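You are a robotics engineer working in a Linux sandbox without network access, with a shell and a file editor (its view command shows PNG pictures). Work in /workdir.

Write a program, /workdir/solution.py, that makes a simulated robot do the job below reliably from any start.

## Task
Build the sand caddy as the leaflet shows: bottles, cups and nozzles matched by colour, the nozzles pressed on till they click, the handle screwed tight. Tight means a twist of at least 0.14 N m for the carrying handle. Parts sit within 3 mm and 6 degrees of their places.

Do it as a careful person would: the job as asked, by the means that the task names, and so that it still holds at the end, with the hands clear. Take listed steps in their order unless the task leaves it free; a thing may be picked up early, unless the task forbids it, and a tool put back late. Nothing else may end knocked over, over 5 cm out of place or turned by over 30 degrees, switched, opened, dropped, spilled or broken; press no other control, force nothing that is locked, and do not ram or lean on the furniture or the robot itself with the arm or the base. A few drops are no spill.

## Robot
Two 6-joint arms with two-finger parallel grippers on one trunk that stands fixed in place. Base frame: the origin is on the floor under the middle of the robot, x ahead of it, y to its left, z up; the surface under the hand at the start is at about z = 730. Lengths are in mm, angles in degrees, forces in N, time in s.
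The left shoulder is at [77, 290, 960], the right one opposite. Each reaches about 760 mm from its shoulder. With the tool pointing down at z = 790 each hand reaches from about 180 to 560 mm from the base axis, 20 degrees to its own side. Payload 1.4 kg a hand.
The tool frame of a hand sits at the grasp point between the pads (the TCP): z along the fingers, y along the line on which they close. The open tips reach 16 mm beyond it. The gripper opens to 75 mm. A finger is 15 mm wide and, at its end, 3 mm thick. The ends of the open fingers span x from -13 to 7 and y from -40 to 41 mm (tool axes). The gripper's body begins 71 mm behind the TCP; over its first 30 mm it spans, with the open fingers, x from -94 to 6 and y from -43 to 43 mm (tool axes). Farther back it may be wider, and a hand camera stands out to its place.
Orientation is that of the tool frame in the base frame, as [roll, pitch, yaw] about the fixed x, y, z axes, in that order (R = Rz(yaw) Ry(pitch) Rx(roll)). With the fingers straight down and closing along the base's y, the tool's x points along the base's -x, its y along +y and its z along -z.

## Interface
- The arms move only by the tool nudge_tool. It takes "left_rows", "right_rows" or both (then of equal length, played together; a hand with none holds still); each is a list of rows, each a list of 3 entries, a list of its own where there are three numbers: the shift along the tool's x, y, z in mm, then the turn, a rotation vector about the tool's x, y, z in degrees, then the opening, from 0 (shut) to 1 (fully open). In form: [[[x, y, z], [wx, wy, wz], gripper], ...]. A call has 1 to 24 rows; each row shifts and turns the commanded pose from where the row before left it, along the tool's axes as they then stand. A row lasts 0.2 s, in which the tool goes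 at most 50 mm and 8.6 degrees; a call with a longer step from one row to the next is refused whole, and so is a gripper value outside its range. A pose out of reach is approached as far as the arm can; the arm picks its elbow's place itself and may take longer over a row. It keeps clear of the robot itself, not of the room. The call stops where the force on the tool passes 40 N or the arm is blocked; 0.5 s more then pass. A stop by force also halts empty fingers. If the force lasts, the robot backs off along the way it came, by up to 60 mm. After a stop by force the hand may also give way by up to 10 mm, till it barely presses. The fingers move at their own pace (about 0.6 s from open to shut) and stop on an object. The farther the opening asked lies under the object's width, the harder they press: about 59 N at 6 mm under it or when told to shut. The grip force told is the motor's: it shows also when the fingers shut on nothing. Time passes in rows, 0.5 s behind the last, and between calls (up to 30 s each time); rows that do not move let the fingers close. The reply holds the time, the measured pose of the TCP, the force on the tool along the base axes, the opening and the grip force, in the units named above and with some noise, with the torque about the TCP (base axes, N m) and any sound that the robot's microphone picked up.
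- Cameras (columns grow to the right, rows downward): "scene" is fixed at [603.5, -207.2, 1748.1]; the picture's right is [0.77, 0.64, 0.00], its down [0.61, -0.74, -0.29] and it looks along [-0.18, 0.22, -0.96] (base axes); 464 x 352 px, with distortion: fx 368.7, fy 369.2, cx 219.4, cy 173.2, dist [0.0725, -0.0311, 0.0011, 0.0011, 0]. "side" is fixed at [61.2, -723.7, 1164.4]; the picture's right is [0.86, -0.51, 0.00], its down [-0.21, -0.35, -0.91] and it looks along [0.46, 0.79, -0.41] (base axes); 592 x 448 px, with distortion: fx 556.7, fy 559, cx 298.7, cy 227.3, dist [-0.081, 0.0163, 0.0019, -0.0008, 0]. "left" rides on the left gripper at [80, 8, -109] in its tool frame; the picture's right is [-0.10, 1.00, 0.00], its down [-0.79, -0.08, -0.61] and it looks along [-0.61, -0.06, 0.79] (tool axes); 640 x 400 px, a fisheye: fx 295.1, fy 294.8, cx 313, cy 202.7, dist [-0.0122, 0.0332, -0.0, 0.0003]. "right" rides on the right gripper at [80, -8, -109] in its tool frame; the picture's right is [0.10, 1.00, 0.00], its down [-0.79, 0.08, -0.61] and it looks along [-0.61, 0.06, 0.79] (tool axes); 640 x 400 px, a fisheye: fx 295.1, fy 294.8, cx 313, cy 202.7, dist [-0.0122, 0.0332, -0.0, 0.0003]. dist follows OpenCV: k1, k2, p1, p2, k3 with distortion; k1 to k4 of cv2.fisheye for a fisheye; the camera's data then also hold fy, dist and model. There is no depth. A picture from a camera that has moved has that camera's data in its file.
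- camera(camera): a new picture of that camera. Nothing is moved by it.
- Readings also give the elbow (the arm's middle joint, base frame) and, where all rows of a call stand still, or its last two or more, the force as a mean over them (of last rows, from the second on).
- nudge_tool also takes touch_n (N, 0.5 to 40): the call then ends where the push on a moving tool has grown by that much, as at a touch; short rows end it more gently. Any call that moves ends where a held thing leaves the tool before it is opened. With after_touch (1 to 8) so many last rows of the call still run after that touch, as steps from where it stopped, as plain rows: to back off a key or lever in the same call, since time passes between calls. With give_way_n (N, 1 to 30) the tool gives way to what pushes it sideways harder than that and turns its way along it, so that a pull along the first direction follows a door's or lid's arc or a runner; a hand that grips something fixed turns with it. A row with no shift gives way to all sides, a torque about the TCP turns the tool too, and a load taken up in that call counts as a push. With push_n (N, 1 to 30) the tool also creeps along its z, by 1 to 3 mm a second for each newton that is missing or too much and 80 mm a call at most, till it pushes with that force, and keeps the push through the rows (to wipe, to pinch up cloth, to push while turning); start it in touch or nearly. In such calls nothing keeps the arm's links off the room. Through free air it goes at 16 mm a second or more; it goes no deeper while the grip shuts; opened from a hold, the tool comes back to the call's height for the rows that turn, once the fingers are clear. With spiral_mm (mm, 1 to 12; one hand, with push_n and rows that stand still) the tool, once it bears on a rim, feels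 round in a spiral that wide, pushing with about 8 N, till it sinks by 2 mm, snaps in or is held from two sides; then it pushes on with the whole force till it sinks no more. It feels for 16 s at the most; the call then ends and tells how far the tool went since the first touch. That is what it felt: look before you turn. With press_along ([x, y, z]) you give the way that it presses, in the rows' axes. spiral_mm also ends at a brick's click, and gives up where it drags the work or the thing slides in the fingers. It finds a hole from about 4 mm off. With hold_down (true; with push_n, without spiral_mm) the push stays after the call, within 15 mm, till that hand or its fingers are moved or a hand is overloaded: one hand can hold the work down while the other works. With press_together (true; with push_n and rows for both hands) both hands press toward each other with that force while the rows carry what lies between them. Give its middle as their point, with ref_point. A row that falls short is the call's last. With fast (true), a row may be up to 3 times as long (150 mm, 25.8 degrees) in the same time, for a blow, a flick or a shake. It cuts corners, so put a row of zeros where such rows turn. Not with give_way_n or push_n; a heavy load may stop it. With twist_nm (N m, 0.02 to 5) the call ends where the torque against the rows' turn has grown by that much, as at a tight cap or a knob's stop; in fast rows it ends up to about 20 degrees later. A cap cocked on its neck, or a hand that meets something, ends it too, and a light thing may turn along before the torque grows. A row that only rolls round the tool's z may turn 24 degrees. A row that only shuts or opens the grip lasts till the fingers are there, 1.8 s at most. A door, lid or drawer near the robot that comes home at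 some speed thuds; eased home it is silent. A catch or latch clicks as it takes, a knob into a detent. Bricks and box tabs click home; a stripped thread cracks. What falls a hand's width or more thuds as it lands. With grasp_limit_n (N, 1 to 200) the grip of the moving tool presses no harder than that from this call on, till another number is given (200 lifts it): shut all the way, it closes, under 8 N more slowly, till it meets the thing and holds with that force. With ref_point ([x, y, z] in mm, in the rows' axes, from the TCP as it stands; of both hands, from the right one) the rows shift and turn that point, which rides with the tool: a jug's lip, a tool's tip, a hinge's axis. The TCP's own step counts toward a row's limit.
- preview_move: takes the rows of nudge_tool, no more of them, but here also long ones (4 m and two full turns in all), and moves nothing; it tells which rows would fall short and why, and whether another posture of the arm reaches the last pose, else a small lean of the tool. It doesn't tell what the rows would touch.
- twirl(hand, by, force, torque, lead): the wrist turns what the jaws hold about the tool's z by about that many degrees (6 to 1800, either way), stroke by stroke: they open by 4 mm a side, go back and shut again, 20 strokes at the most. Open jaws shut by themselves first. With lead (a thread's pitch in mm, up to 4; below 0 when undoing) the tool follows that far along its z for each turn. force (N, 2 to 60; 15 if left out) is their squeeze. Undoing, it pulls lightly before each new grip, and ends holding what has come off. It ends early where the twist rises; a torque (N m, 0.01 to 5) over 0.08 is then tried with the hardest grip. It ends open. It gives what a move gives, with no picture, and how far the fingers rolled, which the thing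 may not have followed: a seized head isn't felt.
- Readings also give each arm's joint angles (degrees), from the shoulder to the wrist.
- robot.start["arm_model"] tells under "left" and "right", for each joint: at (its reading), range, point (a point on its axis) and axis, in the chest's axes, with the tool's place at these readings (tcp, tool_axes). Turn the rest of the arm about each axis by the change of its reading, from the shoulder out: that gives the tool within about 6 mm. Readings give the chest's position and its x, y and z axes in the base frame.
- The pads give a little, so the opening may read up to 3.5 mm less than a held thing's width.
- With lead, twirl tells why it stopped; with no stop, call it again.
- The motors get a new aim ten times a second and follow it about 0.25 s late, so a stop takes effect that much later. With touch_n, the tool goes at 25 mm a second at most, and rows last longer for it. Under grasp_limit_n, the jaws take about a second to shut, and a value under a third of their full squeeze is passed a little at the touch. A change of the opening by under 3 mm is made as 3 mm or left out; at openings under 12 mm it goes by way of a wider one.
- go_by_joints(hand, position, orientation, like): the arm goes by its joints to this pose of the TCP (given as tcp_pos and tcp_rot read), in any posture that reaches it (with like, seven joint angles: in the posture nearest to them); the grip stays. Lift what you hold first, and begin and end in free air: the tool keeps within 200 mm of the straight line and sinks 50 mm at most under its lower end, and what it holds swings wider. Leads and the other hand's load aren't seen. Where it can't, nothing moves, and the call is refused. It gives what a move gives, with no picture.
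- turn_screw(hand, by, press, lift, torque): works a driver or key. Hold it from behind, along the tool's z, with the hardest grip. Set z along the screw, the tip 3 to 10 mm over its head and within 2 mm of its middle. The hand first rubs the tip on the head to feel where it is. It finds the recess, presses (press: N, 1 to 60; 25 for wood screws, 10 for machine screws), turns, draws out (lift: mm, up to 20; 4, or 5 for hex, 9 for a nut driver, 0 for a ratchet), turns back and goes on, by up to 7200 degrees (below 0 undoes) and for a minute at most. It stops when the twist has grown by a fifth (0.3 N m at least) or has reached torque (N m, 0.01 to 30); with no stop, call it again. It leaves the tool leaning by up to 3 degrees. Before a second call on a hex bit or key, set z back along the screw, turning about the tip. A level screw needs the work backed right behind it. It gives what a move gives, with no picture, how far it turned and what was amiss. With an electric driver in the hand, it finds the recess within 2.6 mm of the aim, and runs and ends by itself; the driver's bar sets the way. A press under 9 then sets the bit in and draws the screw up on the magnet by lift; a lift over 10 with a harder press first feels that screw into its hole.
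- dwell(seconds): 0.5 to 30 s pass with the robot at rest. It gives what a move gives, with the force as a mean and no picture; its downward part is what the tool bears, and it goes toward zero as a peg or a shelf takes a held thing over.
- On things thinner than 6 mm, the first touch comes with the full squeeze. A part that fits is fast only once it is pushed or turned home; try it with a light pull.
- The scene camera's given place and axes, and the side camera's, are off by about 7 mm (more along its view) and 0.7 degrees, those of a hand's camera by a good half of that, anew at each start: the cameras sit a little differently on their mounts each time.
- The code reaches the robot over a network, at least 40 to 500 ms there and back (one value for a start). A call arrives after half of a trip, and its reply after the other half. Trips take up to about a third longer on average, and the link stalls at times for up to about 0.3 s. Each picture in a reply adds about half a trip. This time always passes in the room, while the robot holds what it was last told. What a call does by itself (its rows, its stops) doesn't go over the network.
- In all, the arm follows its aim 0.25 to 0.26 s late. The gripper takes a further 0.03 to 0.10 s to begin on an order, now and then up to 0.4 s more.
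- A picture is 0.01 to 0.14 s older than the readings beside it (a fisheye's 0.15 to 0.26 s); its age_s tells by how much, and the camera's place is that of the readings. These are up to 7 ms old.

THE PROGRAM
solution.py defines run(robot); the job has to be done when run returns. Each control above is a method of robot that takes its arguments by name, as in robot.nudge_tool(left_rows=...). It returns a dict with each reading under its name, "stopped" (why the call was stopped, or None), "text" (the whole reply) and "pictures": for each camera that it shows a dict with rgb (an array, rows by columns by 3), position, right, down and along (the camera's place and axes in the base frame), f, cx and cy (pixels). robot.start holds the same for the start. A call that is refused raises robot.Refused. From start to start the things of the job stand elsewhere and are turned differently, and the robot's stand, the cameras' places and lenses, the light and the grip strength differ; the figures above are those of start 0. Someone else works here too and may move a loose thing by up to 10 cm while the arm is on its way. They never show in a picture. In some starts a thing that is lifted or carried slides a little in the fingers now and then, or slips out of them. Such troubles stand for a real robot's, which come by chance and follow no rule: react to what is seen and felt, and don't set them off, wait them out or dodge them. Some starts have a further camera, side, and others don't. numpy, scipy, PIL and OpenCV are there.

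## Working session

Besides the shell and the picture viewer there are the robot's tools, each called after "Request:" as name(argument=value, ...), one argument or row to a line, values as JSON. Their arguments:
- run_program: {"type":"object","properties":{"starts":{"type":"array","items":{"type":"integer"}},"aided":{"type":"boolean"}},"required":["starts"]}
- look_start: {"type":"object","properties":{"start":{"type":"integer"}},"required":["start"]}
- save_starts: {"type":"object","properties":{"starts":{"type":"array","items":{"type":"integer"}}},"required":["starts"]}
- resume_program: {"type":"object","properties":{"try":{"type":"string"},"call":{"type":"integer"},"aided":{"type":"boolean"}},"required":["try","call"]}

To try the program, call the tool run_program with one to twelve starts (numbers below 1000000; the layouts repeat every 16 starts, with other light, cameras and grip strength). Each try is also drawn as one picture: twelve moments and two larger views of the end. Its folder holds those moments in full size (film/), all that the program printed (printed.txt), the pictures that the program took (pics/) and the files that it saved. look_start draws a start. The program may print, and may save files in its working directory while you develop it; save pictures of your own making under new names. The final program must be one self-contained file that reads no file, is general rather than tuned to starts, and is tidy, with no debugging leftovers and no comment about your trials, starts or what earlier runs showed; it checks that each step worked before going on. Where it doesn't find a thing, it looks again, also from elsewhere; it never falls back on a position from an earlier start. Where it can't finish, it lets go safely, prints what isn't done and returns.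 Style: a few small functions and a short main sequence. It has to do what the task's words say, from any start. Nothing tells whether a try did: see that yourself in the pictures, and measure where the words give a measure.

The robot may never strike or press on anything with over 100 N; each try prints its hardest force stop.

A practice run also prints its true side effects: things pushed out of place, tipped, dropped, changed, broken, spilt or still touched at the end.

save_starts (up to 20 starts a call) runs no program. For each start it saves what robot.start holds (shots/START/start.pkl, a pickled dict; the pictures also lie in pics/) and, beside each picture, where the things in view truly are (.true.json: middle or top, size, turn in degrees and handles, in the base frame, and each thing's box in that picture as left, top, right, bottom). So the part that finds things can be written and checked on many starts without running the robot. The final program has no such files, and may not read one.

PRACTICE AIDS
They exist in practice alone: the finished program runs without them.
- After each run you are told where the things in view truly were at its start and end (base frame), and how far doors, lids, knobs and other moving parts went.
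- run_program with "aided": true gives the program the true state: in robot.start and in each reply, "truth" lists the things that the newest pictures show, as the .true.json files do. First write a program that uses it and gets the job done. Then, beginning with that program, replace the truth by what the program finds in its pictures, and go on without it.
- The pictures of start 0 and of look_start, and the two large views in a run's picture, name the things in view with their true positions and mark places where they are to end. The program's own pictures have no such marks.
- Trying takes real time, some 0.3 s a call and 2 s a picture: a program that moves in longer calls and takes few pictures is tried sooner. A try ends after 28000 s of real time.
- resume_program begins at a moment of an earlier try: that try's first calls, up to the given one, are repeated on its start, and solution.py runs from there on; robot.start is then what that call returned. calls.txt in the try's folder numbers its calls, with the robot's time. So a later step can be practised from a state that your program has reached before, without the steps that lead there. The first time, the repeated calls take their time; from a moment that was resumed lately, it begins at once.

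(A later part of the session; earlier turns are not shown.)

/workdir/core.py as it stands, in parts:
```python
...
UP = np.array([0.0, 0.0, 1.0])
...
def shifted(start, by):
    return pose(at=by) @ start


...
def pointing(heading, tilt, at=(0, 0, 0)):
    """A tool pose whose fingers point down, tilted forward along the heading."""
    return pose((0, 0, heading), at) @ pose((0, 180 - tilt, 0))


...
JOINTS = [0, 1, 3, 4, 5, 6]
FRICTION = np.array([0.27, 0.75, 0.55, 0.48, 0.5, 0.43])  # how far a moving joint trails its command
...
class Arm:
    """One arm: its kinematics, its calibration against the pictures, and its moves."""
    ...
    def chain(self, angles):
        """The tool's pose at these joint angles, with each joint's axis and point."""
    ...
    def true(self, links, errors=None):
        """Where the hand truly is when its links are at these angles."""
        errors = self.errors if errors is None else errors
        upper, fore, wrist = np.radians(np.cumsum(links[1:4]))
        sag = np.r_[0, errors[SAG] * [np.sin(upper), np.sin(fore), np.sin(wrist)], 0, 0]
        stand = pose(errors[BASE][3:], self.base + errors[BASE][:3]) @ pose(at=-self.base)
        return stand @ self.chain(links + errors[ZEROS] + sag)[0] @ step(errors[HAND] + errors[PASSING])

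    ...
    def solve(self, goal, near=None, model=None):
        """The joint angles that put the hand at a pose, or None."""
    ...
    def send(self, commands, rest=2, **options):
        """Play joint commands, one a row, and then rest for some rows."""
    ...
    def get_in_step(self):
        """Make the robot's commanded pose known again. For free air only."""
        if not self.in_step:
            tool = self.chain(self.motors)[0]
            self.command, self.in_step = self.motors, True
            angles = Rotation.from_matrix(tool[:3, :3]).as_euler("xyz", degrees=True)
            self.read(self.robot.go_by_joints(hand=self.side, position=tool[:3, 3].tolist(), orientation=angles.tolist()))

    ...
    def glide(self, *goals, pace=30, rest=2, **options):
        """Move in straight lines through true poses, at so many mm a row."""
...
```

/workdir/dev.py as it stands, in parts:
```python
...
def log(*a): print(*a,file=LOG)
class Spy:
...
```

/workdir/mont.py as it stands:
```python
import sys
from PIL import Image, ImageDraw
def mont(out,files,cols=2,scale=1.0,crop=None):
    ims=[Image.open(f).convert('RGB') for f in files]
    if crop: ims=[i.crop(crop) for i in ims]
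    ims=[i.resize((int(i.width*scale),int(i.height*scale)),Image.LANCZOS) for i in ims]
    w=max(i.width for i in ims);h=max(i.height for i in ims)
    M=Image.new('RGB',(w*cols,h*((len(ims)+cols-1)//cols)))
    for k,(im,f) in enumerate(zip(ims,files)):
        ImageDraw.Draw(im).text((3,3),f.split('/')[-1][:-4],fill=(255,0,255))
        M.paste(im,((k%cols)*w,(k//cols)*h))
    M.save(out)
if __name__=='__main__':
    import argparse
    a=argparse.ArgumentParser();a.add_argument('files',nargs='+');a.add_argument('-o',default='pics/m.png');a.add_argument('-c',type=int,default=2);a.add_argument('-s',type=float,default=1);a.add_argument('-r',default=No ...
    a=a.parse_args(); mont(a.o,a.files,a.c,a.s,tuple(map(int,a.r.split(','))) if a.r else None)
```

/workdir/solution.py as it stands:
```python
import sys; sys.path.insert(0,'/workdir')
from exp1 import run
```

View /workdir/runs/005_start0/film.png

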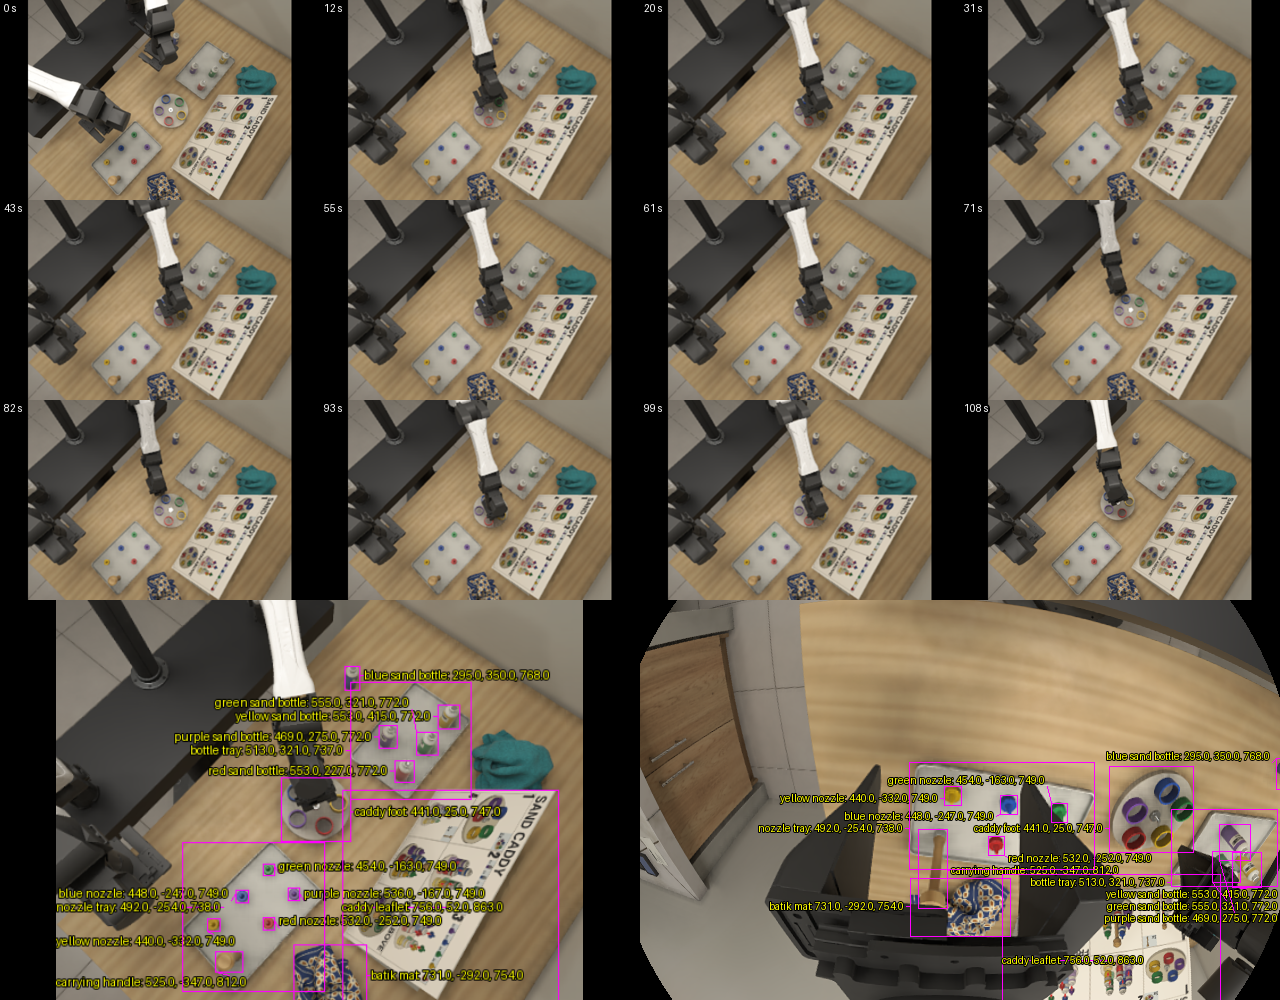

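```bash
cd /workdir && cat > exp2.py <<'E'
from dev import *
def run(robot):
    robot=Spy(robot); L=Arm(robot,'left'); L.get_in_step()
    g0=pointing(-30,18,(430,40,850)); L.glide(g0); q0=L.motors.copy(); c=L.command.copy()
    for sgn,n in((1,14),(-1,20)):
        for i in range(n):
            c=c+sgn*FRICTION*0.25; L.send([c],rest=0); log('ramp',sgn,'cmd',c-q0,'mot',L.motors-q0,'lead',c-L.motors)
    rng=np.random.default_rng(0)
    for name,amps in(('1row',np.linspace(2.0,0.6,22)*(-1)**np.arange(22)),('2row',np.repeat(np.linspace(1.7,0.7,11)*(-1)**np.arange(11),2)),('1row big',np.linspace(3.0,0.8,22)*(-1)**np.arange(22))):
        for i in range(7):
            c=q0+rng.normal(0,0.4,6)
            L.send([c+a*FRICTION for a in amps]+[c],rest=1); log(name,'lead',c-L.motors,'tcp',L.chain(L.motors)[0][:3,3]-L.chain(c)[0][:3,3])
E
echo "import sys; sys.path.insert(0,'/workdir')
from exp2 import run" > solution.py
```

```text
(no output)
```

Request:
run_program(
  starts=[0],
  aided=true,
)

```text
start 0: the program ran to its end; ended at 157 s after 64 calls; force stops 0; side effects: none; picture: runs/006_start0/film.png
truly, at the start (base frame, mm): caddy foot middle [512.0, 38.0, 747.0], turned 28.0 degrees; red sand bottle middle [553.0, 227.0, 772.0], turned -140.0 degrees; yellow sand bottle middle [553.0, 415.0, 772.0], turned -65.0 degrees; green sand bottle middle [555.0, 321.0, 772.0], turned -90.0 degrees; blue sand bottle middle [295.0, 350.0, 768.0], turned 129.0 degrees; purple sand bottle middle [469.0, 275.0, 772.0], turned -65.0 degrees; red nozzle middle [532.0, -252.0, 749.0], turned -94.0 degrees; yellow nozzle middle [440.0, -332.0, 749.0], turned -94.0 degrees; green nozzle middle [454.0, -163.0, 749.0], turned -94.0 degrees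; blue nozzle middle [448.0, -247.0, 749.0], turned -94.0 degrees; purple nozzle middle [536.0, -167.0, 749.0], turned -94.0 degrees; carrying handle middle [525.0, -347.0, 812.0], turned -94.0 degrees; nozzle tray middle [492.0, -254.0, 738.0], turned -94.0 degrees; bottle tray middle [513.0, 321.0, 737.0], turned -90.0 degrees
truly, at the end (base frame, mm): caddy foot middle [512.0, 38.0, 747.0], turned 28.0 degrees; red sand bottle middle [553.0, 227.0, 772.0], turned -140.0 degrees; yellow sand bottle middle [553.0, 415.0, 772.0], turned -65.0 degrees; green sand bottle middle [555.0, 321.0, 772.0], turned -90.0 degrees; blue sand bottle middle [295.0, 350.0, 768.0], turned 129.0 degrees; purple sand bottle middle [469.0, 275.0, 772.0], turned -65.0 degrees; red nozzle middle [532.0, -252.0, 749.0], turned -94.0 degrees; yellow nozzle middle [440.0, -332.0, 749.0], turned -94.0 degrees; green nozzle middle [454.0, -163.0, 749.0], turned -94.0 degrees; blue nozzle middle [448.0, -247.0, 749.0], turned -94.0 degrees; purple nozzle middle [536.0, -167.0, 749.0], turned -94.0 degrees; carrying handle middle [525.0, -347.0, 812.0], turned -94.0 degrees; nozzle tray middle [492.0, -254.0, 738.0], turned -94.0 degrees; bottle tray middle [513.0, 321.0, 737.0], turned -90.0 degrees; caddy leaflet middle [756.0, 52.0, 863.0], turned -86.0 degrees
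```

```bash
cd /workdir; cat runs/006_start0/dev.txt | cut -c1-260
```

```text
ramp 1 cmd [ 0.43  1.22 -0.82 -0.21 -0.08 -0.17] mot [ 0.1   0.17 -0.04 -0.13  0.    0.  ] lead [ 0.33  1.06 -0.78 -0.08 -0.08 -0.18]
ramp 1 cmd [ 0.49  1.41 -0.68 -0.09  0.04 -0.07] mot [ 0.21  0.44 -0.26  0.03  0.12  0.11] lead [ 0.29  0.97 -0.42 -0.12 -0.07 -0.17]
ramp 1 cmd [ 0.56  1.6  -0.54  0.03  0.17  0.04] mot [ 0.25  0.75 -0.25  0.    0.07  0.06] lead [ 0.31  0.84 -0.3   0.03  0.1  -0.02]
ramp 1 cmd [ 0.63  1.79 -0.41  0.15  0.29  0.15] mot [ 0.39  0.95 -0.3   0.06  0.17  0.1 ] lead [ 0.24  0.83 -0.11  0.09  0.12  0.04]
ramp 1 cmd [ 0.7   1.97 -0.27  0.27  0.42  0.26] mot [ 0.44  1.4  -0.2   0.33  0.19  0.08] lead [ 0.25  0.57 -0.07 -0.05  0.23  0.17]
ramp 1 cmd [ 0.76  2.16 -0.13  0.39  0.54  0.36] mot [ 0.51  1.41 -0.08  0.19  0.2   0.14] lead [ 0.26  0.75 -0.05  0.2   0.34  0.22]
ramp 1 cmd [0.83 2.35 0.01 0.51 0.67 0.47] mot [ 0.55  1.63 -0.04  0.44  0.25  0.09] lead [0.29 0.72 0.05 0.07 0.42 0.38]
ramp 1 cmd [0.9  2.54 0.14 0.63 0.79 0.58] mot [0.64 1.62 0.33 0.38 0.25 0.2 ] lead [ 0.25  0.92 -0.19  0.25  0.55  0.38]
ramp 1 cmd [0.97 2.72 0.28 0.75 0.92 0.69] mot [0.72 1.88 0.3  0.55 0.31 0.57] lead [ 0.25  0.84 -0.02  0.2   0.61  0.12]
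ramp 1 cmd [1.03 2.91 0.42 0.87 1.04 0.79] mot [0.97 2.12 0.23 0.64 0.78 0.53] lead [0.06 0.79 0.19 0.24 0.26 0.26]
ramp 1 cmd [1.1  3.1  0.56 0.99 1.17 0.9 ] mot [0.92 2.47 0.7  0.81 0.62 0.69] lead [ 0.19  0.63 -0.14  0.18  0.55  0.21]
ramp 1 cmd [1.17 3.29 0.69 1.11 1.29 1.01] mot [0.93 2.45 0.73 0.81 0.72 0.71] lead [ 0.24  0.84 -0.03  0.31  0.57  0.3 ]
ramp 1 cmd [1.24 3.47 0.83 1.23 1.42 1.12] mot [0.93 2.59 0.88 0.92 0.69 0.72] lead [ 0.31  0.88 -0.05  0.32  0.73  0.4 ]
ramp 1 cmd [1.3  3.66 0.97 1.35 1.54 1.22] mot [1.18 2.84 0.86 0.95 1.27 1.16] lead [0.12 0.82 0.11 0.4  0.27 0.06]
ramp -1 cmd [1.24 3.47 0.83 1.23 1.42 1.12] mot [1.13 2.98 0.92 1.05 1.23 1.12] lead [ 0.11  0.5  -0.09  0.18  0.19 -0.  ]
ramp -1 cmd [1.17 3.29 0.69 1.11 1.29 1.01] mot [1.07 2.86 0.92 1.05 1.15 1.16] lead [ 0.1   0.42 -0.23  0.06  0.15 -0.15]
ramp -1 cmd [1.1  3.1  0.56 0.99 1.17 0.9 ] mot [1.11 2.93 0.81 1.11 1.23 1.1 ] lead [-0.01  0.17 -0.25 -0.12 -0.07 -0.2 ]
ramp -1 cmd [1.03 2.91 0.42 0.87 1.04 0.79] mot [1.14 2.92 0.5  1.12 1.17 1.12] lead [-0.11 -0.01 -0.08 -0.25 -0.13 -0.33]
ramp -1 cmd [0.97 2.72 0.28 0.75 0.92 0.69] mot [1.01 2.93 0.08 1.11 1.18 0.98] lead [-0.05 -0.21  0.2  -0.36 -0.26 -0.3 ]
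ramp -1 cmd [0.9  2.54 0.14 0.63 0.79 0.58] mot [0.89 2.89 0.06 0.77 1.09 0.86] lead [ 0.   -0.36  0.08 -0.13 -0.3  -0.28]
ramp -1 cmd [0.83 2.35 0.01 0.51 0.67 0.47] mot [0.89 2.84 0.08 0.71 1.2  0.86] lead [-0.06 -0.5  -0.07 -0.2  -0.53 -0.39]
ramp -1 cmd [ 0.76  2.16 -0.13  0.39  0.54  0.36] mot [ 0.9   2.91 -0.02  0.53  1.12  0.86] lead [-0.13 -0.75 -0.11 -0.14 -0.58 -0.49]
ramp -1 cmd [ 0.7   1.97 -0.27  0.27  0.42  0.26] mot [0.91 2.83 0.08 0.4  0.99 0.67] lead [-0.22 -0.85 -0.35 -0.12 -0.57 -0.42]
ramp -1 cmd [ 0.63  1.79 -0.41  0.15  0.29  0.15] mot [0.87 2.76 0.04 0.2  0.9  0.62] lead [-0.24 -0.97 -0.44 -0.05 -0.61 -0.47]
ramp -1 cmd [ 0.56  1.6  -0.54  0.03  0.17  0.04] mot [ 0.82  2.75 -0.16  0.37  0.64  0.38] lead [-0.26 -1.16 -0.39 -0.34 -0.47 -0.34]
ramp -1 cmd [ 0.49  1.41 -0.68 -0.09  0.04 -0.07] mot [ 0.78  2.56 -0.65  0.23  0.37  0.23] lead [-0.29 -1.15 -0.03 -0.32 -0.33 -0.3 ]
ramp -1 cmd [ 0.43  1.22 -0.82 -0.21 -0.08 -0.17] mot [ 0.61  2.48 -0.73  0.17  0.2   0.25] lead [-0.18 -1.26 -0.09 -0.38 -0.28 -0.42]
ramp -1 cmd [ 0.36  1.04 -0.96 -0.33 -0.21 -0.28] mot [ 0.57  2.3  -0.72  0.14  0.22 -0.08] lead [-0.22 -1.27 -0.24 -0.47 -0.43 -0.21]
ramp -1 cmd [ 0.29  0.85 -1.09 -0.45 -0.33 -0.39] mot [ 0.6   1.93 -0.86 -0.26  0.2  -0.08] lead [-0.31 -1.09 -0.24 -0.19 -0.54 -0.31]
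ramp -1 cmd [ 0.22  0.66 -1.23 -0.57 -0.46 -0.5 ] mot [ 0.42  1.79 -0.93 -0.16 -0.08 -0.06] lead [-0.19 -1.13 -0.3  -0.41 -0.37 -0.44]
ramp -1 cmd [ 0.16  0.47 -1.37 -0.69 -0.58 -0.6 ] mot [ 0.35  1.65 -1.24 -0.32 -0.22 -0.33] lead [-0.19 -1.18 -0.13 -0.37 -0.37 -0.27]
ramp -1 cmd [ 0.09  0.29 -1.51 -0.81 -0.71 -0.71] mot [ 0.32  1.73 -1.64 -0.3  -0.2  -0.37] lead [-0.23 -1.44  0.14 -0.51 -0.51 -0.34]
ramp -1 cmd [ 0.02  0.1  -1.64 -0.93 -0.83 -0.82] mot [ 0.25  1.5  -1.56 -0.58 -0.52 -0.54] lead [-0.23 -1.41 -0.08 -0.35 -0.31 -0.28]
ramp -1 cmd [-0.05 -0.09 -1.78 -1.05 -0.96 -0.93] mot [ 0.24  1.39 -1.8  -0.51 -0.41 -0.55] lead [-0.29 -1.48  0.02 -0.53 -0.55 -0.37]
1row lead [-0.04 -0.34  0.16 -0.24  0.12  0.04] tcp [-1.02 -0.05 -1.96]
1row lead [-0.06 -0.41  0.28  0.13 -0.11 -0.05] tcp [ 1.   -0.92 -1.68]
1row lead [ 0.12 -0.42  0.17 -0.1   0.09  0.03] tcp [ 0.18  0.78 -2.42]
1row lead [-0.   -0.1   0.11 -0.08  0.07 -0.04] tcp [-0.04 -0.26 -0.23]
1row lead [ 0.08 -0.11 -0.1   0.1  -0.02  0.12] tcp [ 0.14  0.84 -1.26]
1row lead [ 0.05 -0.27  0.06  0.08  0.09  0.09] tcp [ 0.21  0.06 -1.71]
1row lead [-0.04 -0.7   0.59  0.12  0.07 -0.06] tcp [ 1.72 -1.88 -2.4 ]
2row lead [-0.18 -0.54 -0.09  0.06 -0.02 -0.11] tcp [-1.88 -0.4  -4.43]
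2row lead [ 0.05 -0.4   0.65 -0.46 -0.08 -0.1 ] tcp [ 1.04 -0.09 -0.24]
2row lead [ 0.03 -0.74  0.17  0.03  0.15  0.13] tcp [-0.43  0.14 -4.75]
2row lead [-0.04 -0.47  0.28 -0.09  0.1   0.02] tcp [-0.08 -0.65 -2.22]
2row lead [ 0.   -0.53  0.6  -0.37  0.07  0.05] tcp [ 0.55 -0.57 -1.32]
2row lead [ 0.03 -0.32  0.06 -0.07 -0.02  0.11] tcp [-0.25  0.64 -2.1 ]
2row lead [ 0.05 -0.36  0.44 -0.25  0.04 -0.05] tcp [ 0.73 -0.24 -0.76]
1row big lead [ 0.08 -0.55  0.38  0.    0.02  0.06] tcp [ 1.22 -0.1  -2.35]
1row big lead [-0.11 -0.78  0.29 -0.07 -0.09 -0.08] tcp [-0.54 -0.43 -4.55]
1row big lead [-0.13 -0.5   0.49  0.06 -0.11 -0.13] tcp [ 1.19 -1.85 -1.4 ]
1row big lead [-0.07 -0.54  0.41 -0.24 -0.1  -0.04] tcp [ 0.04 -0.39 -2.27]
1row big lead [ 0.02 -0.42  0.45  0.03 -0.09 -0.08] tcp [ 1.76 -0.72 -1.02]
1row big lead [-0.1  -0.52  0.51 -0.17 -0.14 -0.01] tcp [ 0.7  -0.94 -1.63]
1row big lead [ 0.   -0.23 -0.16  0.08 -0.16 -0.04] tcp [-0.58  0.97 -2.44]
```

```bash
cd /workdir && head -c 1500 runs/006_start0/calls.txt; cat > exp2.py <<'E'
from dev import *
def run(robot):
    robot=Spy(robot); L=Arm(robot,'left'); L.get_in_step()
    g0=pointing(-30,18,(430,40,850)); L.glide(g0); q0=L.motors.copy(); c=L.command.copy()
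    def show(tag):
        r=L.reply; log(tag,'cmd',L.command-q0,'mot',L.motors-q0,'raw',np.array(r['left_joint angles'])[JOINTS]-q0,'tcp',r['left_tcp_pos'],r['left_tcp_rot'],'F',L.force)
    for i in range(8): L.send([],rest=1); show('rest')
    for sgn,n in((1,10),(-1,12)):
        for i in range(n):
            c=c+sgn*np.array([0,0,.2,0,0,0]); L.send([c],rest=0); show('J3')
    base=L.chain(c)[0]
    ik=lambda p:L.solve(p,c,lambda a:L.chain(a)[0])
    for i in range(6):
        L.send([ik(shifted(base,UP*z)) for z in (15,30,30,20,10,0)],rest=1); show('updown')
    for i in range(6):
        L.send([ik(shifted(base,UP*z)) for z in (15,30,30,20,15,10,8,6,4,3,2,1,0)],rest=1); show('updown slow')
E
```

```text
1 0.8 s go_by_joints
2 3.0 s nudge_tool
3 3.7 s nudge_tool
4 4.5 s nudge_tool
5 5.3 s nudge_tool
6 6.0 s nudge_tool
7 6.8 s nudge_tool
8 7.6 s nudge_tool
9 8.3 s nudge_tool
10 9.1 s nudge_tool
11 9.9 s nudge_tool
12 10.6 s nudge_tool
13 11.5 s nudge_tool
14 12.3 s nudge_tool
15 13.0 s nudge_tool
16 13.8 s nudge_tool
17 14.6 s nudge_tool
18 15.4 s nudge_tool
19 16.2 s nudge_tool
20 17.0 s nudge_tool
21 17.8 s nudge_tool
22 18.5 s nudge_tool
23 19.5 s nudge_tool
24 20.2 s nudge_tool
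25 21.0 s nudge_tool
26 21.8 s nudge_tool
27 22.6 s nudge_tool
28 23.3 s nudge_tool
29 24.1 s nudge_tool
30 24.9 s nudge_tool
31 25.6 s nudge_tool
32 26.4 s nudge_tool
33 27.3 s nudge_tool
34 28.0 s nudge_tool
35 28.8 s nudge_tool
36 29.6 s nudge_tool
37 34.9 s nudge_tool
38 40.3 s nudge_tool
39 45.7 s nudge_tool
40 51.1 s nudge_tool
41 56.4 s nudge_tool
42 61.8 s nudge_tool
43 67.2 s nudge_tool
44 72.6 s nudge_tool
45 78.0 s nudge_tool
46 83.3 s nudge_tool
47 88.7 s nudge_tool
48 94.1 s nudge_tool
49 99.5 s nudge_tool
50 104.8 s nudge_tool
51 110.3 s nudge_tool
52 112.3 s nudge_tool
53 117.7 s nudge_tool
54 119.7 s nudge_tool
55 125.0 s nudge_tool
56 127.2 s nudge_tool
57 132.6 s nudge_tool
58 134.5 s nudge_tool
59 139.9 s nudge_tool
60 141.9 s nudge_tool
61 147.3 s nudge_tool
62 149.2 s nudge_tool
63 154.7 s nudge_tool
64 156.8 s nudge_tool
```

Request:
run_program(
  starts=[0],
  aided=true,
)

```text
start 0: the program ran to its end; ended at 58 s after 44 calls; force stops 0; side effects: none; picture: runs/007_start0/film.png
truly, at the start (base frame, mm): caddy foot middle [512.0, 38.0, 747.0], turned 28.0 degrees; red sand bottle middle [553.0, 227.0, 772.0], turned -140.0 degrees; yellow sand bottle middle [553.0, 415.0, 772.0], turned -65.0 degrees; green sand bottle middle [555.0, 321.0, 772.0], turned -90.0 degrees; blue sand bottle middle [295.0, 350.0, 768.0], turned 129.0 degrees; purple sand bottle middle [469.0, 275.0, 772.0], turned -65.0 degrees; red nozzle middle [532.0, -252.0, 749.0], turned -94.0 degrees; yellow nozzle middle [440.0, -332.0, 749.0], turned -94.0 degrees; green nozzle middle [454.0, -163.0, 749.0], turned -94.0 degrees; blue nozzle middle [448.0, -247.0, 749.0], turned -94.0 degrees; purple nozzle middle [536.0, -167.0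, 749.0], turned -94.0 degrees; carrying handle middle [525.0, -347.0, 812.0], turned -94.0 degrees; nozzle tray middle [492.0, -254.0, 738.0], turned -94.0 degrees; bottle tray middle [513.0, 321.0, 737.0], turned -90.0 degrees
truly, at the end (base frame, mm): caddy foot middle [512.0, 38.0, 747.0], turned 28.0 degrees; red sand bottle middle [553.0, 227.0, 772.0], turned -140.0 degrees; yellow sand bottle middle [553.0, 415.0, 772.0], turned -65.0 degrees; green sand bottle middle [555.0, 321.0, 772.0], turned -90.0 degrees; blue sand bottle middle [295.0, 350.0, 768.0], turned 129.0 degrees; purple sand bottle middle [469.0, 275.0, 772.0], turned -65.0 degrees; red nozzle middle [532.0, -252.0, 749.0], turned -94.0 degrees; yellow nozzle middle [440.0, -332.0, 749.0], turned -94.0 degrees; green nozzle middle [454.0, -163.0, 749.0], turned -94.0 degrees; blue nozzle middle [448.0, -247.0, 749.0], turned -94.0 degrees; purple nozzle middle [536.0, -167.0, 749.0], turned -94.0 degrees; carrying handle middle [525.0, -347.0, 812.0], turned -94.0 degrees; nozzle tray middle [492.0, -254.0, 738.0], turned -94.0 degrees; caddy leaflet middle [756.0, 52.0, 863.0], turned -86.0 degrees; bottle tray middle [513.0, 321.0, 737.0], turned -90.0 degrees
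```

```bash
cd /workdir; cat runs/007_start0/dev.txt | cut -c1-260
```

```text
rest cmd [ 0.36  1.04 -0.96 -0.33 -0.21 -0.28] mot [-0.    0.1  -0.13  0.13 -0.01 -0.  ] raw [ 0.06  0.16 -0.22  0.13  0.07  0.07] tcp [428.3, 39.5, 850.1] [-179.7, 17.9, 149.7] F [-1.3  0.6  1.1]
rest cmd [ 0.36  1.04 -0.96 -0.33 -0.21 -0.28] mot [ 0.    0.03 -0.05  0.02  0.    0.  ] raw [ 0.06  0.16 -0.22  0.13  0.07 -0.03] tcp [428.4, 39.4, 850.3] [-179.7, 18.0, 149.7] F [-1.   1.  -0.2]
rest cmd [ 0.36  1.04 -0.96 -0.33 -0.21 -0.28] mot [ 0.    0.03 -0.05  0.02  0.    0.  ] raw [ 0.06  0.16 -0.22  0.13  0.07 -0.03] tcp [428.4, 39.4, 850.3] [-179.7, 18.0, 149.7] F [-1.3  1.1 -0.6]
rest cmd [ 0.36  1.04 -0.96 -0.33 -0.21 -0.28] mot [ 0.01  0.04 -0.07  0.03  0.    0.01] raw [ 0.06  0.16 -0.22  0.13  0.07 -0.03] tcp [428.4, 39.3, 850.3] [-179.7, 18.0, 149.7] F [-0.8  0.9 -0.5]
rest cmd [ 0.36  1.04 -0.96 -0.33 -0.21 -0.28] mot [ 0.01  0.04 -0.07  0.03  0.    0.01] raw [ 0.06  0.16 -0.22  0.13  0.07 -0.03] tcp [428.4, 39.3, 850.3] [-179.7, 18.0, 149.7] F [-2.3  0.9 -0.3]
rest cmd [ 0.36  1.04 -0.96 -0.33 -0.21 -0.28] mot [ 0.02  0.07 -0.12  0.05  0.01  0.02] raw [ 0.06  0.16 -0.22  0.13  0.07 -0.03] tcp [428.5, 39.2, 850.3] [-179.7, 18.0, 149.7] F [-1.8  0.8  0.3]
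rest cmd [ 0.36  1.04 -0.96 -0.33 -0.21 -0.28] mot [ 0.02  0.07 -0.12  0.05  0.01  0.02] raw [ 0.06  0.16 -0.22  0.13  0.07 -0.03] tcp [428.5, 39.2, 850.3] [-179.7, 18.0, 149.7] F [-1.   1.9  0.2]
rest cmd [ 0.36  1.04 -0.96 -0.33 -0.21 -0.28] mot [ 0.03  0.09 -0.14  0.06  0.01  0.03] raw [ 0.06  0.16 -0.22  0.13  0.07 -0.03] tcp [428.5, 39.1, 850.3] [-179.7, 18.0, 149.7] F [-1.1  1.4  0.3]
J3 cmd [ 0.36  1.04 -0.76 -0.33 -0.21 -0.28] mot [ 0.07  0.08 -0.13 -0.15  0.04  0.06] raw [ 0.06  0.16 -0.22 -0.17  0.07 -0.03] tcp [429.0, 38.4, 850.4] [-179.7, 18.2, 149.7] F [-0.2  0.1  0.6]
J3 cmd [ 0.36  1.04 -0.56 -0.33 -0.21 -0.28] mot [ 0.05  0.26 -0.2  -0.38 -0.16  0.04] raw [ 0.06  0.36 -0.22 -0.37 -0.13  0.07] tcp [429.6, 37.5, 849.5] [-179.5, 18.3, 149.7] F [-2.1  1.4 -0.7]
J3 cmd [ 0.36  1.04 -0.36 -0.33 -0.21 -0.28] mot [ 0.13  0.19 -0.11 -0.48 -0.06  0.01] raw [ 0.16  0.26 -0.22 -0.47 -0.03  0.07] tcp [429.5, 37.2, 849.7] [-179.6, 18.4, 149.6] F [ 0.6 -0.1  0.8]
J3 cmd [ 0.36  1.04 -0.16 -0.33 -0.21 -0.28] mot [ 0.28  0.29 -0.1  -0.39  0.04  0.07] raw [ 0.26  0.36 -0.12 -0.37  0.07 -0.03] tcp [428.4, 36.8, 848.8] [-179.7, 18.2, 149.5] F [-0.4  1.1  0.1]
J3 cmd [ 0.36  1.04  0.04 -0.33 -0.21 -0.28] mot [ 0.2   0.29  0.11 -0.51 -0.19 -0.01] raw [ 0.26  0.36 -0.02 -0.47 -0.13 -0.03] tcp [427.9, 37.2, 847.9] [-179.5, 18.1, 149.5] F [-2.1  1.7 -0.2]
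J3 cmd [ 0.36  1.04  0.24 -0.33 -0.21 -0.28] mot [ 0.23  0.3   0.09 -0.5  -0.08  0.03] raw [ 0.26  0.36 -0.02 -0.47 -0.13 -0.03] tcp [427.9, 37.2, 847.9] [-179.6, 18.1, 149.5] F [ 0.4 -0.9  1. ]
J3 cmd [ 0.36  1.04  0.44 -0.33 -0.21 -0.28] mot [ 0.25  0.3   0.51 -0.53 -0.14 -0.04] raw [ 0.26  0.36  0.48 -0.57 -0.13 -0.03] tcp [425.9, 38.3, 845.9] [-179.6, 17.7, 149.4] F [ 1.6 -0.9  0.5]
J3 cmd [ 0.36  1.04  0.64 -0.33 -0.21 -0.28] mot [ 0.21  0.32  0.66 -0.59 -0.16 -0.08] raw [ 0.26  0.46  0.58 -0.57 -0.13 -0.03] tcp [425.6, 38.9, 845.1] [-179.6, 17.6, 149.4] F [-0.9  0.8 -0.5]
J3 cmd [ 0.36  1.04  0.84 -0.33 -0.21 -0.28] mot [ 0.21  0.33  0.67 -0.61 -0.16 -0.08] raw [ 0.26  0.46  0.58 -0.57 -0.13 -0.03] tcp [425.6, 38.9, 845.0] [-179.6, 17.6, 149.4] F [-0.1 -0.4  1.1]
J3 cmd [ 0.36  1.04  1.04 -0.33 -0.21 -0.28] mot [ 0.29  0.57  0.97 -0.34 -0.1   0.02] raw [ 0.26  0.76  0.78 -0.27 -0.13 -0.03] tcp [422.6, 40.4, 841.7] [-179.7, 16.8, 149.4] F [-1.5  0.3  0. ]
J3 cmd [ 0.36  1.04  0.84 -0.33 -0.21 -0.28] mot [ 0.32  0.57  0.95 -0.31 -0.02 -0.04] raw [ 0.36  0.66  0.78 -0.27 -0.03 -0.03] tcp [422.6, 40.4, 841.8] [-179.8, 16.8, 149.3] F [-1.3  1.2  0.4]
J3 cmd [ 0.36  1.04  0.64 -0.33 -0.21 -0.28] mot [ 0.18  0.7   0.62 -0.22 -0.16 -0.18] raw [ 0.26  0.76  0.58 -0.27 -0.13 -0.13] tcp [424.1, 40.4, 842.3] [-179.7, 16.9, 149.3] F [ 0.2 -1.5  0.6]
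J3 cmd [ 0.36  1.04  0.44 -0.33 -0.21 -0.28] mot [ 0.29  0.7   0.66 -0.26 -0.05 -0.18] raw [ 0.36  0.76  0.58 -0.27 -0.03 -0.13] tcp [423.7, 40.0, 842.1] [-179.8, 16.9, 149.2] F [-0.4  1.5  0.8]
J3 cmd [ 0.36  1.04  0.24 -0.33 -0.21 -0.28] mot [ 0.33  0.69  0.53 -0.21 -0.   -0.04] raw [ 0.36  0.76  0.48 -0.27 -0.03 -0.03] tcp [424.0, 39.4, 842.8] [-179.8, 17.0, 149.3] F [-0.8 -0.4  0.1]
J3 cmd [ 0.36  1.04  0.04 -0.33 -0.21 -0.28] mot [ 0.32  0.68  0.24 -0.22 -0.08 -0.06] raw [ 0.36  0.86  0.08 -0.17 -0.03 -0.03] tcp [425.3, 38.3, 844.2] [-179.7, 17.3, 149.3] F [-2.1  1.8  0.8]
J3 cmd [ 0.36  1.04 -0.16 -0.33 -0.21 -0.28] mot [ 0.23  0.78  0.11 -0.19 -0.01 -0.15] raw [ 0.26  0.86  0.08 -0.27 -0.03 -0.13] tcp [426.2, 38.9, 844.0] [-179.8, 17.3, 149.3] F [-2.4  2.  -0.8]
J3 cmd [ 0.36  1.04 -0.36 -0.33 -0.21 -0.28] mot [ 0.28  0.82 -0.26 -0.16 -0.1  -0.2 ] raw [ 0.26  0.86 -0.22 -0.17 -0.03 -0.23] tcp [427.4, 37.3, 845.5] [-179.7, 17.6, 149.2] F [-1.6  2.3  0.3]
J3 cmd [ 0.36  1.04 -0.56 -0.33 -0.21 -0.28] mot [ 0.3   0.74 -0.17 -0.27 -0.09 -0.18] raw [ 0.36  0.76 -0.22 -0.17 -0.03 -0.13] tcp [427.4, 37.1, 845.7] [-179.7, 17.7, 149.2] F [-0.8  0.2 -0.1]
J3 cmd [ 0.36  1.04 -0.76 -0.33 -0.21 -0.28] mot [ 0.29  0.63 -0.23 -0.4  -0.07 -0.2 ] raw [ 0.36  0.76 -0.42 -0.27 -0.03 -0.13] tcp [428.4, 36.6, 846.9] [-179.7, 18.0, 149.2] F [ 0.   0.3 -0.1]
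J3 cmd [ 0.36  1.04 -0.96 -0.33 -0.21 -0.28] mot [ 0.33  0.69 -0.52 -0.28 -0.04 -0.16] raw [ 0.36  0.86 -0.62 -0.27 -0.03 -0.13] tcp [429.0, 35.8, 847.7] [-179.7, 18.1, 149.2] F [-2.2  1.6  0.3]
J3 cmd [ 0.36  1.04 -1.16 -0.33 -0.21 -0.28] mot [ 0.23  0.74 -1.04 -0.21 -0.11 -0.17] raw [ 0.26  0.76 -1.12 -0.17 -0.03 -0.23] tcp [431.4, 34.8, 849.8] [-179.6, 18.5, 149.3] F [-1.2  1.3  0.4]
J3 cmd [ 0.36  1.04 -1.36 -0.33 -0.21 -0.28] mot [ 0.33  0.69 -1.09 -0.2  -0.   -0.17] raw [ 0.36  0.76 -1.22 -0.17 -0.03 -0.13] tcp [431.4, 34.2, 850.4] [-179.7, 18.6, 149.2] F [-1.3  1.7 -1.9]
updown cmd [ 0.36  1.04 -1.36 -0.33 -0.21 -0.28] mot [ 0.29  0.72 -2.03  0.5  -0.1  -0.22] raw [ 0.36  0.76 -2.12  0.53 -0.03 -0.13] tcp [433.2, 33.0, 854.3] [-179.6, 18.8, 149.2] F [ 0.6 -0.4  0.6]
updown cmd [ 0.36  1.04 -1.36 -0.33 -0.21 -0.28] mot [ 0.26  0.72 -2.45  0.52 -0.05 -0.16] raw [ 0.26  0.76 -2.52  0.53 -0.03 -0.23] tcp [435.2, 32.0, 856.3] [-179.6, 19.2, 149.3] F [0.6 0.1 0.6]
updown cmd [ 0.36  1.04 -1.36 -0.33 -0.21 -0.28] mot [ 0.22  0.67 -2.04  0.36 -0.08 -0.2 ] raw [ 0.26  0.76 -2.12  0.33 -0.03 -0.23] tcp [434.2, 33.1, 854.8] [-179.6, 19.0, 149.3] F [0.9 0.3 0.1]
updown cmd [ 0.36  1.04 -1.36 -0.33 -0.21 -0.28] mot [ 0.2   0.6  -2.03  0.32 -0.08 -0.22] raw [ 0.26  0.66 -2.22  0.43 -0.03 -0.23] tcp [434.5, 33.1, 855.3] [-179.6, 19.1, 149.3] F [ 1.4 -1.   1. ]
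updown cmd [ 0.36  1.04 -1.36 -0.33 -0.21 -0.28] mot [ 0.31  0.69 -1.97  0.17 -0.07 -0.21] raw [ 0.36  0.76 -2.02  0.13 -0.03 -0.13] tcp [434.1, 32.3, 854.4] [-179.6, 19.1, 149.2] F [ 0.5 -0.9  0.1]
updown cmd [ 0.36  1.04 -1.36 -0.33 -0.21 -0.28] mot [ 0.23  0.6  -1.83  0.22 -0.07 -0.19] raw [ 0.26  0.76 -2.02  0.33 -0.03 -0.23] tcp [433.8, 33.3, 854.4] [-179.6, 19.0, 149.3] F [ 0.7 -0.5  0.1]
updown slow cmd [ 0.36  1.04 -1.36 -0.33 -0.21 -0.28] mot [ 0.3   0.65 -2.34  0.68 -0.08 -0.22] raw [ 0.36  0.76 -2.42  0.73 -0.03 -0.13] tcp [434.1, 32.4, 856.2] [-179.6, 19.0, 149.2] F [-0.1 -0.5  0.4]
updown slow cmd [ 0.36  1.04 -1.36 -0.33 -0.21 -0.28] mot [ 0.31  0.55 -2.17  0.71 -0.09 -0.2 ] raw [ 0.36  0.66 -2.32  0.73 -0.03 -0.13] tcp [433.3, 32.8, 856.1] [-179.6, 18.9, 149.2] F [0.9 1.4 0.6]
updown slow cmd [ 0.36  1.04 -1.36 -0.33 -0.21 -0.28] mot [ 0.29  0.67 -2.44  0.67 -0.08 -0.23] raw [ 0.36  0.76 -2.42  0.63 -0.03 -0.13] tcp [434.6, 32.1, 856.6] [-179.6, 19.1, 149.2] F [ 0.  -0.7  0.5]
updown slow cmd [ 0.36  1.04 -1.36 -0.33 -0.21 -0.28] mot [ 0.32  0.67 -2.17  0.39 -0.07 -0.2 ] raw [ 0.36  0.76 -2.42  0.53 -0.03 -0.13] tcp [434.2, 32.1, 855.4] [-179.6, 19.1, 149.2] F [-0.4  0.8  0.6]
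updown slow cmd [ 0.36  1.04 -1.36 -0.33 -0.21 -0.28] mot [ 0.34  0.79 -2.74  0.74 -0.05 -0.19] raw [ 0.36  0.86 -2.82  0.83 -0.03 -0.13] tcp [435.3, 31.2, 857.0] [-179.6, 19.2, 149.2] F [0.3 0.8 0. ]
updown slow cmd [ 0.36  1.04 -1.36 -0.33 -0.21 -0.28] mot [ 0.36  0.62 -2.06  0.33 -0.05 -0.16] raw [ 0.36  0.66 -2.12  0.33 -0.03 -0.13] tcp [433.8, 32.0, 855.3] [-179.6, 19.1, 149.2] F [-0.5  0.2  1.6]
```

```bash
cd /workdir && ls shots/0 shots/0/pics; cat > t12.py <<'E'
import json,glob,numpy as np,cv2
ims=[]
for s in range(16):
    T={}
    for f in glob.glob(f'shots/{s}/pics/*.true.json'):
        d=json.load(open(f)); d=d if isinstance(d,list) else d.get('things',d)
        for t in d: T[t['name']]=t
    if s==0: print(T['bottle tray'], list(T))
    im=np.full((360,560,3),255,np.uint8); P=lambda x,y:(int(280-y*.5),int(400-x*.5))
    f=np.array(T['caddy foot']['centre'][:2]); out=[s,f]
    for n,t in T.items():
        c=t.get('centre')
        if c is None: continue
        if 'tray' in n:
            a=np.radians(t['yaw']); u=np.array([np.cos(a),np.sin(a)]); v=np.array([-u[1],u[0]]); sz=t['size']
            k=np.array([np.array(c[:2])+i*u*sz[0]/2+j*v*sz[1]/2 for i,j in((1,1),(1,-1),(-1,-1),(-1,1))])
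            cv2.polylines(im,[np.array([P(*p) for p in k])],True,(0,0,0))
            k=k[np.argsort(np.abs(k[:,1]-f[1]))[:2]]; k=k[np.argmin(k[:,0])]; out+=[n[:3],t['yaw'],k.round()]
        elif 'bottle' in n or 'nozzle' in n or 'handle' in n: cv2.circle(im,P(*c[:2]),8 if 'noz' not in n else 6,{'red':(0,0,255),'yel':(0,200,220),'gre':(0,160,0),'blu':(255,0,0),'pur':(160,0,160),'car':(40,80,120)}[n[:3]],-1)
        elif 'foot' in n: cv2.circle(im,P(*c[:2]),42,(0,0,0))
    cv2.circle(im,P(310,0),42,(0,0,255)); cv2.putText(im,str(s),(5,20),0,.7,(0,0,0)); ims.append(im[60:330]); print(*out)
cv2.imwrite('pics/lay.png',np.vstack([np.hstack(ims[i*3:i*3+3]+[ims[0]*0]*(3-len(ims[i*3:i*3+3]))) for i in range(6)]))
E
python3 t12.py
```

```text
shots/0:
pics
start.pkl

shots/0/pics:
000_left.json
000_left.png
000_left.true.json
000_right.json
000_right.png
000_right.true.json
000_scene.json
000_scene.png
000_scene.true.json
000_side.json
000_side.png
000_side.true.json
{'name': 'bottle tray', 'centre': [513.0, 321.0, 737.0], 'size': [280.0, 180.0, 14.0], 'yaw': -90.0, 'tilt': 0, 'foot_top_z': [730.0, 744.0], 'box': [362, 150, 541, 266]} ['caddy foot', 'red sand bottle', 'yellow sand bottle', 'green sand bottle', 'blue sand bottle', 'purple sand bottle', 'red nozzle', 'yellow nozzle', 'green nozzle', 'blue nozzle', 'purple nozzle', 'carrying handle', 'nozzle tray', 'bottle tray']
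0 [512.  38.] noz -94.0 [ 412. -108.] bot -90.0 [423. 181.]
1 [526. -56.] noz -90.0 [ 423. -179.] bot -87.0 [433. 113.]
2 [474. 110.] noz -91.0 [373.  -6.] bot -89.0 [369. 274.]
3 [491.  37.] bot -89.0 [428. 187.] noz -92.0 [419. -88.]
4 [492. 107.] noz -91.0 [426. -35.] bot -92.0 [411. 269.]
5 [443. -34.] bot -89.0 [378. 119.] noz -93.0 [ 382. -183.]
6 [461.  25.] noz -97.0 [371. -95.] bot -90.0 [373. 181.]
7 [453. -96.] bot -90.0 [373.  81.] noz -94.0 [ 366. -229.]
8 [464.  32.] noz -89.0 [ 355. -116.] bot -94.0 [352. 189.]
9 [448. -19.] noz -94.0 [ 370. -160.] bot -94.0 [365. 125.]
10 [482.  63.] noz -94.0 [ 380. -133.] bot -91.0 [371. 173.]
11 [492.  79.] bot -86.0 [421. 215.] noz -87.0 [417. -69.]
12 [465.  28.] noz -92.0 [ 370. -138.] bot -91.0 [373. 191.]
13 [446. -69.] bot -90.0 [371.  70.] noz -88.0 [ 352. -235.]
14 [449. -41.] noz -88.0 [ 354. -190.] bot -90.0 [374. 112.]
15 [458.  30.] noz -98.0 [ 372. -106.] bot -90.0 [373. 181.]
```

View /workdir/pics/lay.png

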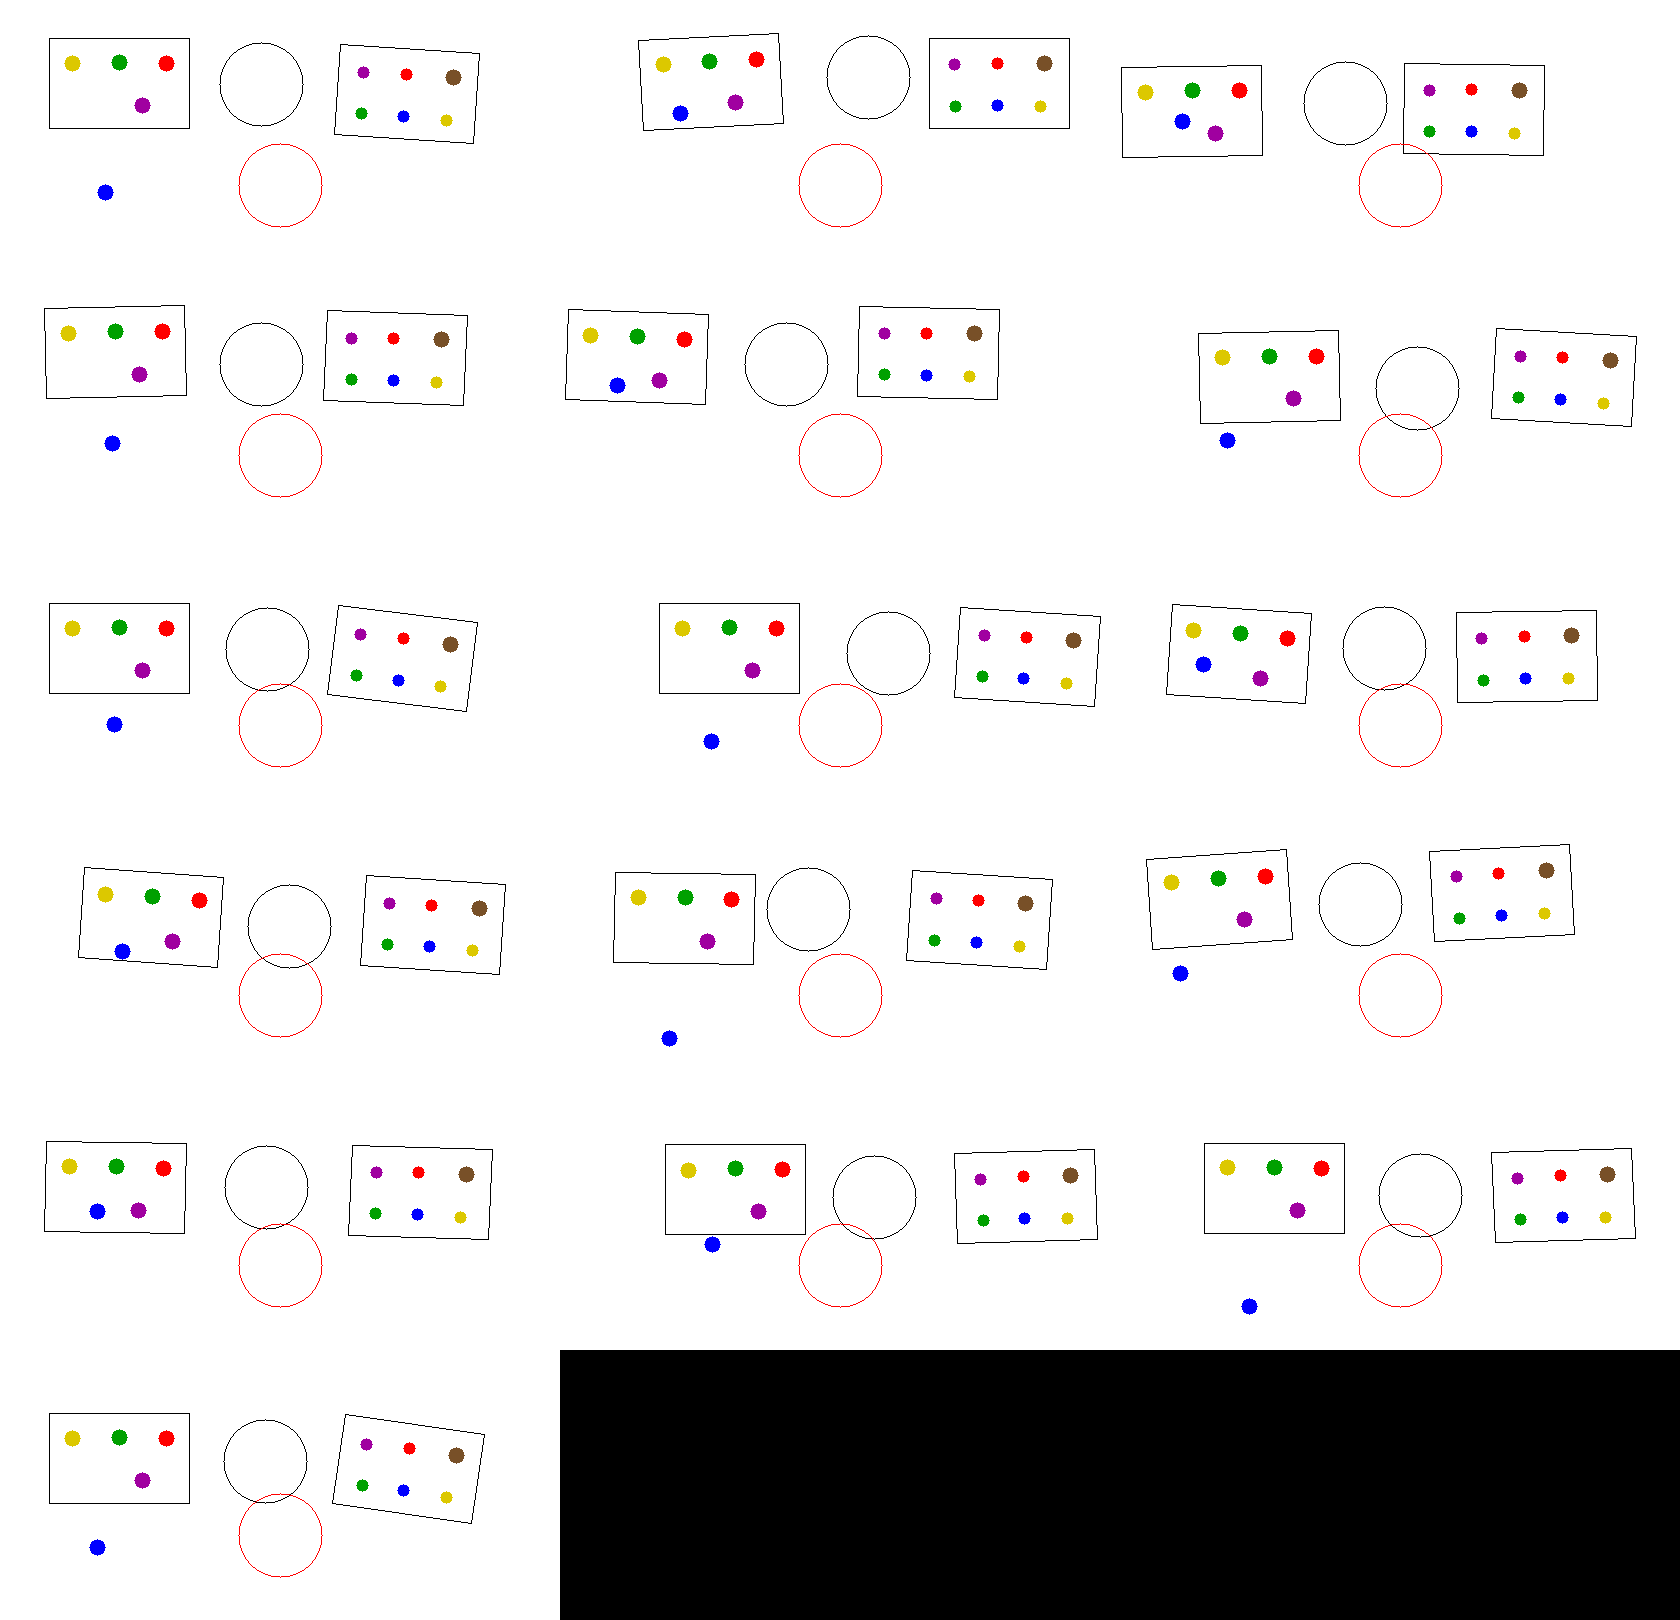

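```bash
cd /workdir && ls runs/005_start0/film runs/003_start0/pics | head -60; python3 mont.py shots/0/pics/000_side.png shots/3/pics/000_s*.png shots/5/pics/000_s*.png shots/9/pics/000_scene.png -c 3 -s 1 -o pics/m.png
```

```text
runs/003_start0/pics:
000_left.json
000_left.png
000_right.json
000_right.png
000_scene.json
000_scene.png
000_side.json
000_side.png
002_left.json
002_left.png
004_left.json
004_left.png
007_left.json
007_left.png
009_left.json
009_left.png
011_left.json
011_left.png
013_left.json
013_left.png
016_left.json
016_left.png
019_left.json
019_left.png
021_left.json
021_left.png
023_left.json
023_left.png
026_left.json
026_left.png
028_left.json
028_left.png
030_left.json
030_left.png
033_left.json
033_left.png
035_left.json
035_left.png
037_left.json
037_left.png
038_scene.json
038_scene.png
039_side.json
039_side.png
041_right.json
041_right.png
043_right.json
043_right.png
046_right.json
046_right.png
048_right.json
048_right.png
050_right.json
050_right.png
053_right.json
053_right.png
055_right.json
055_right.png
057_right.json
```

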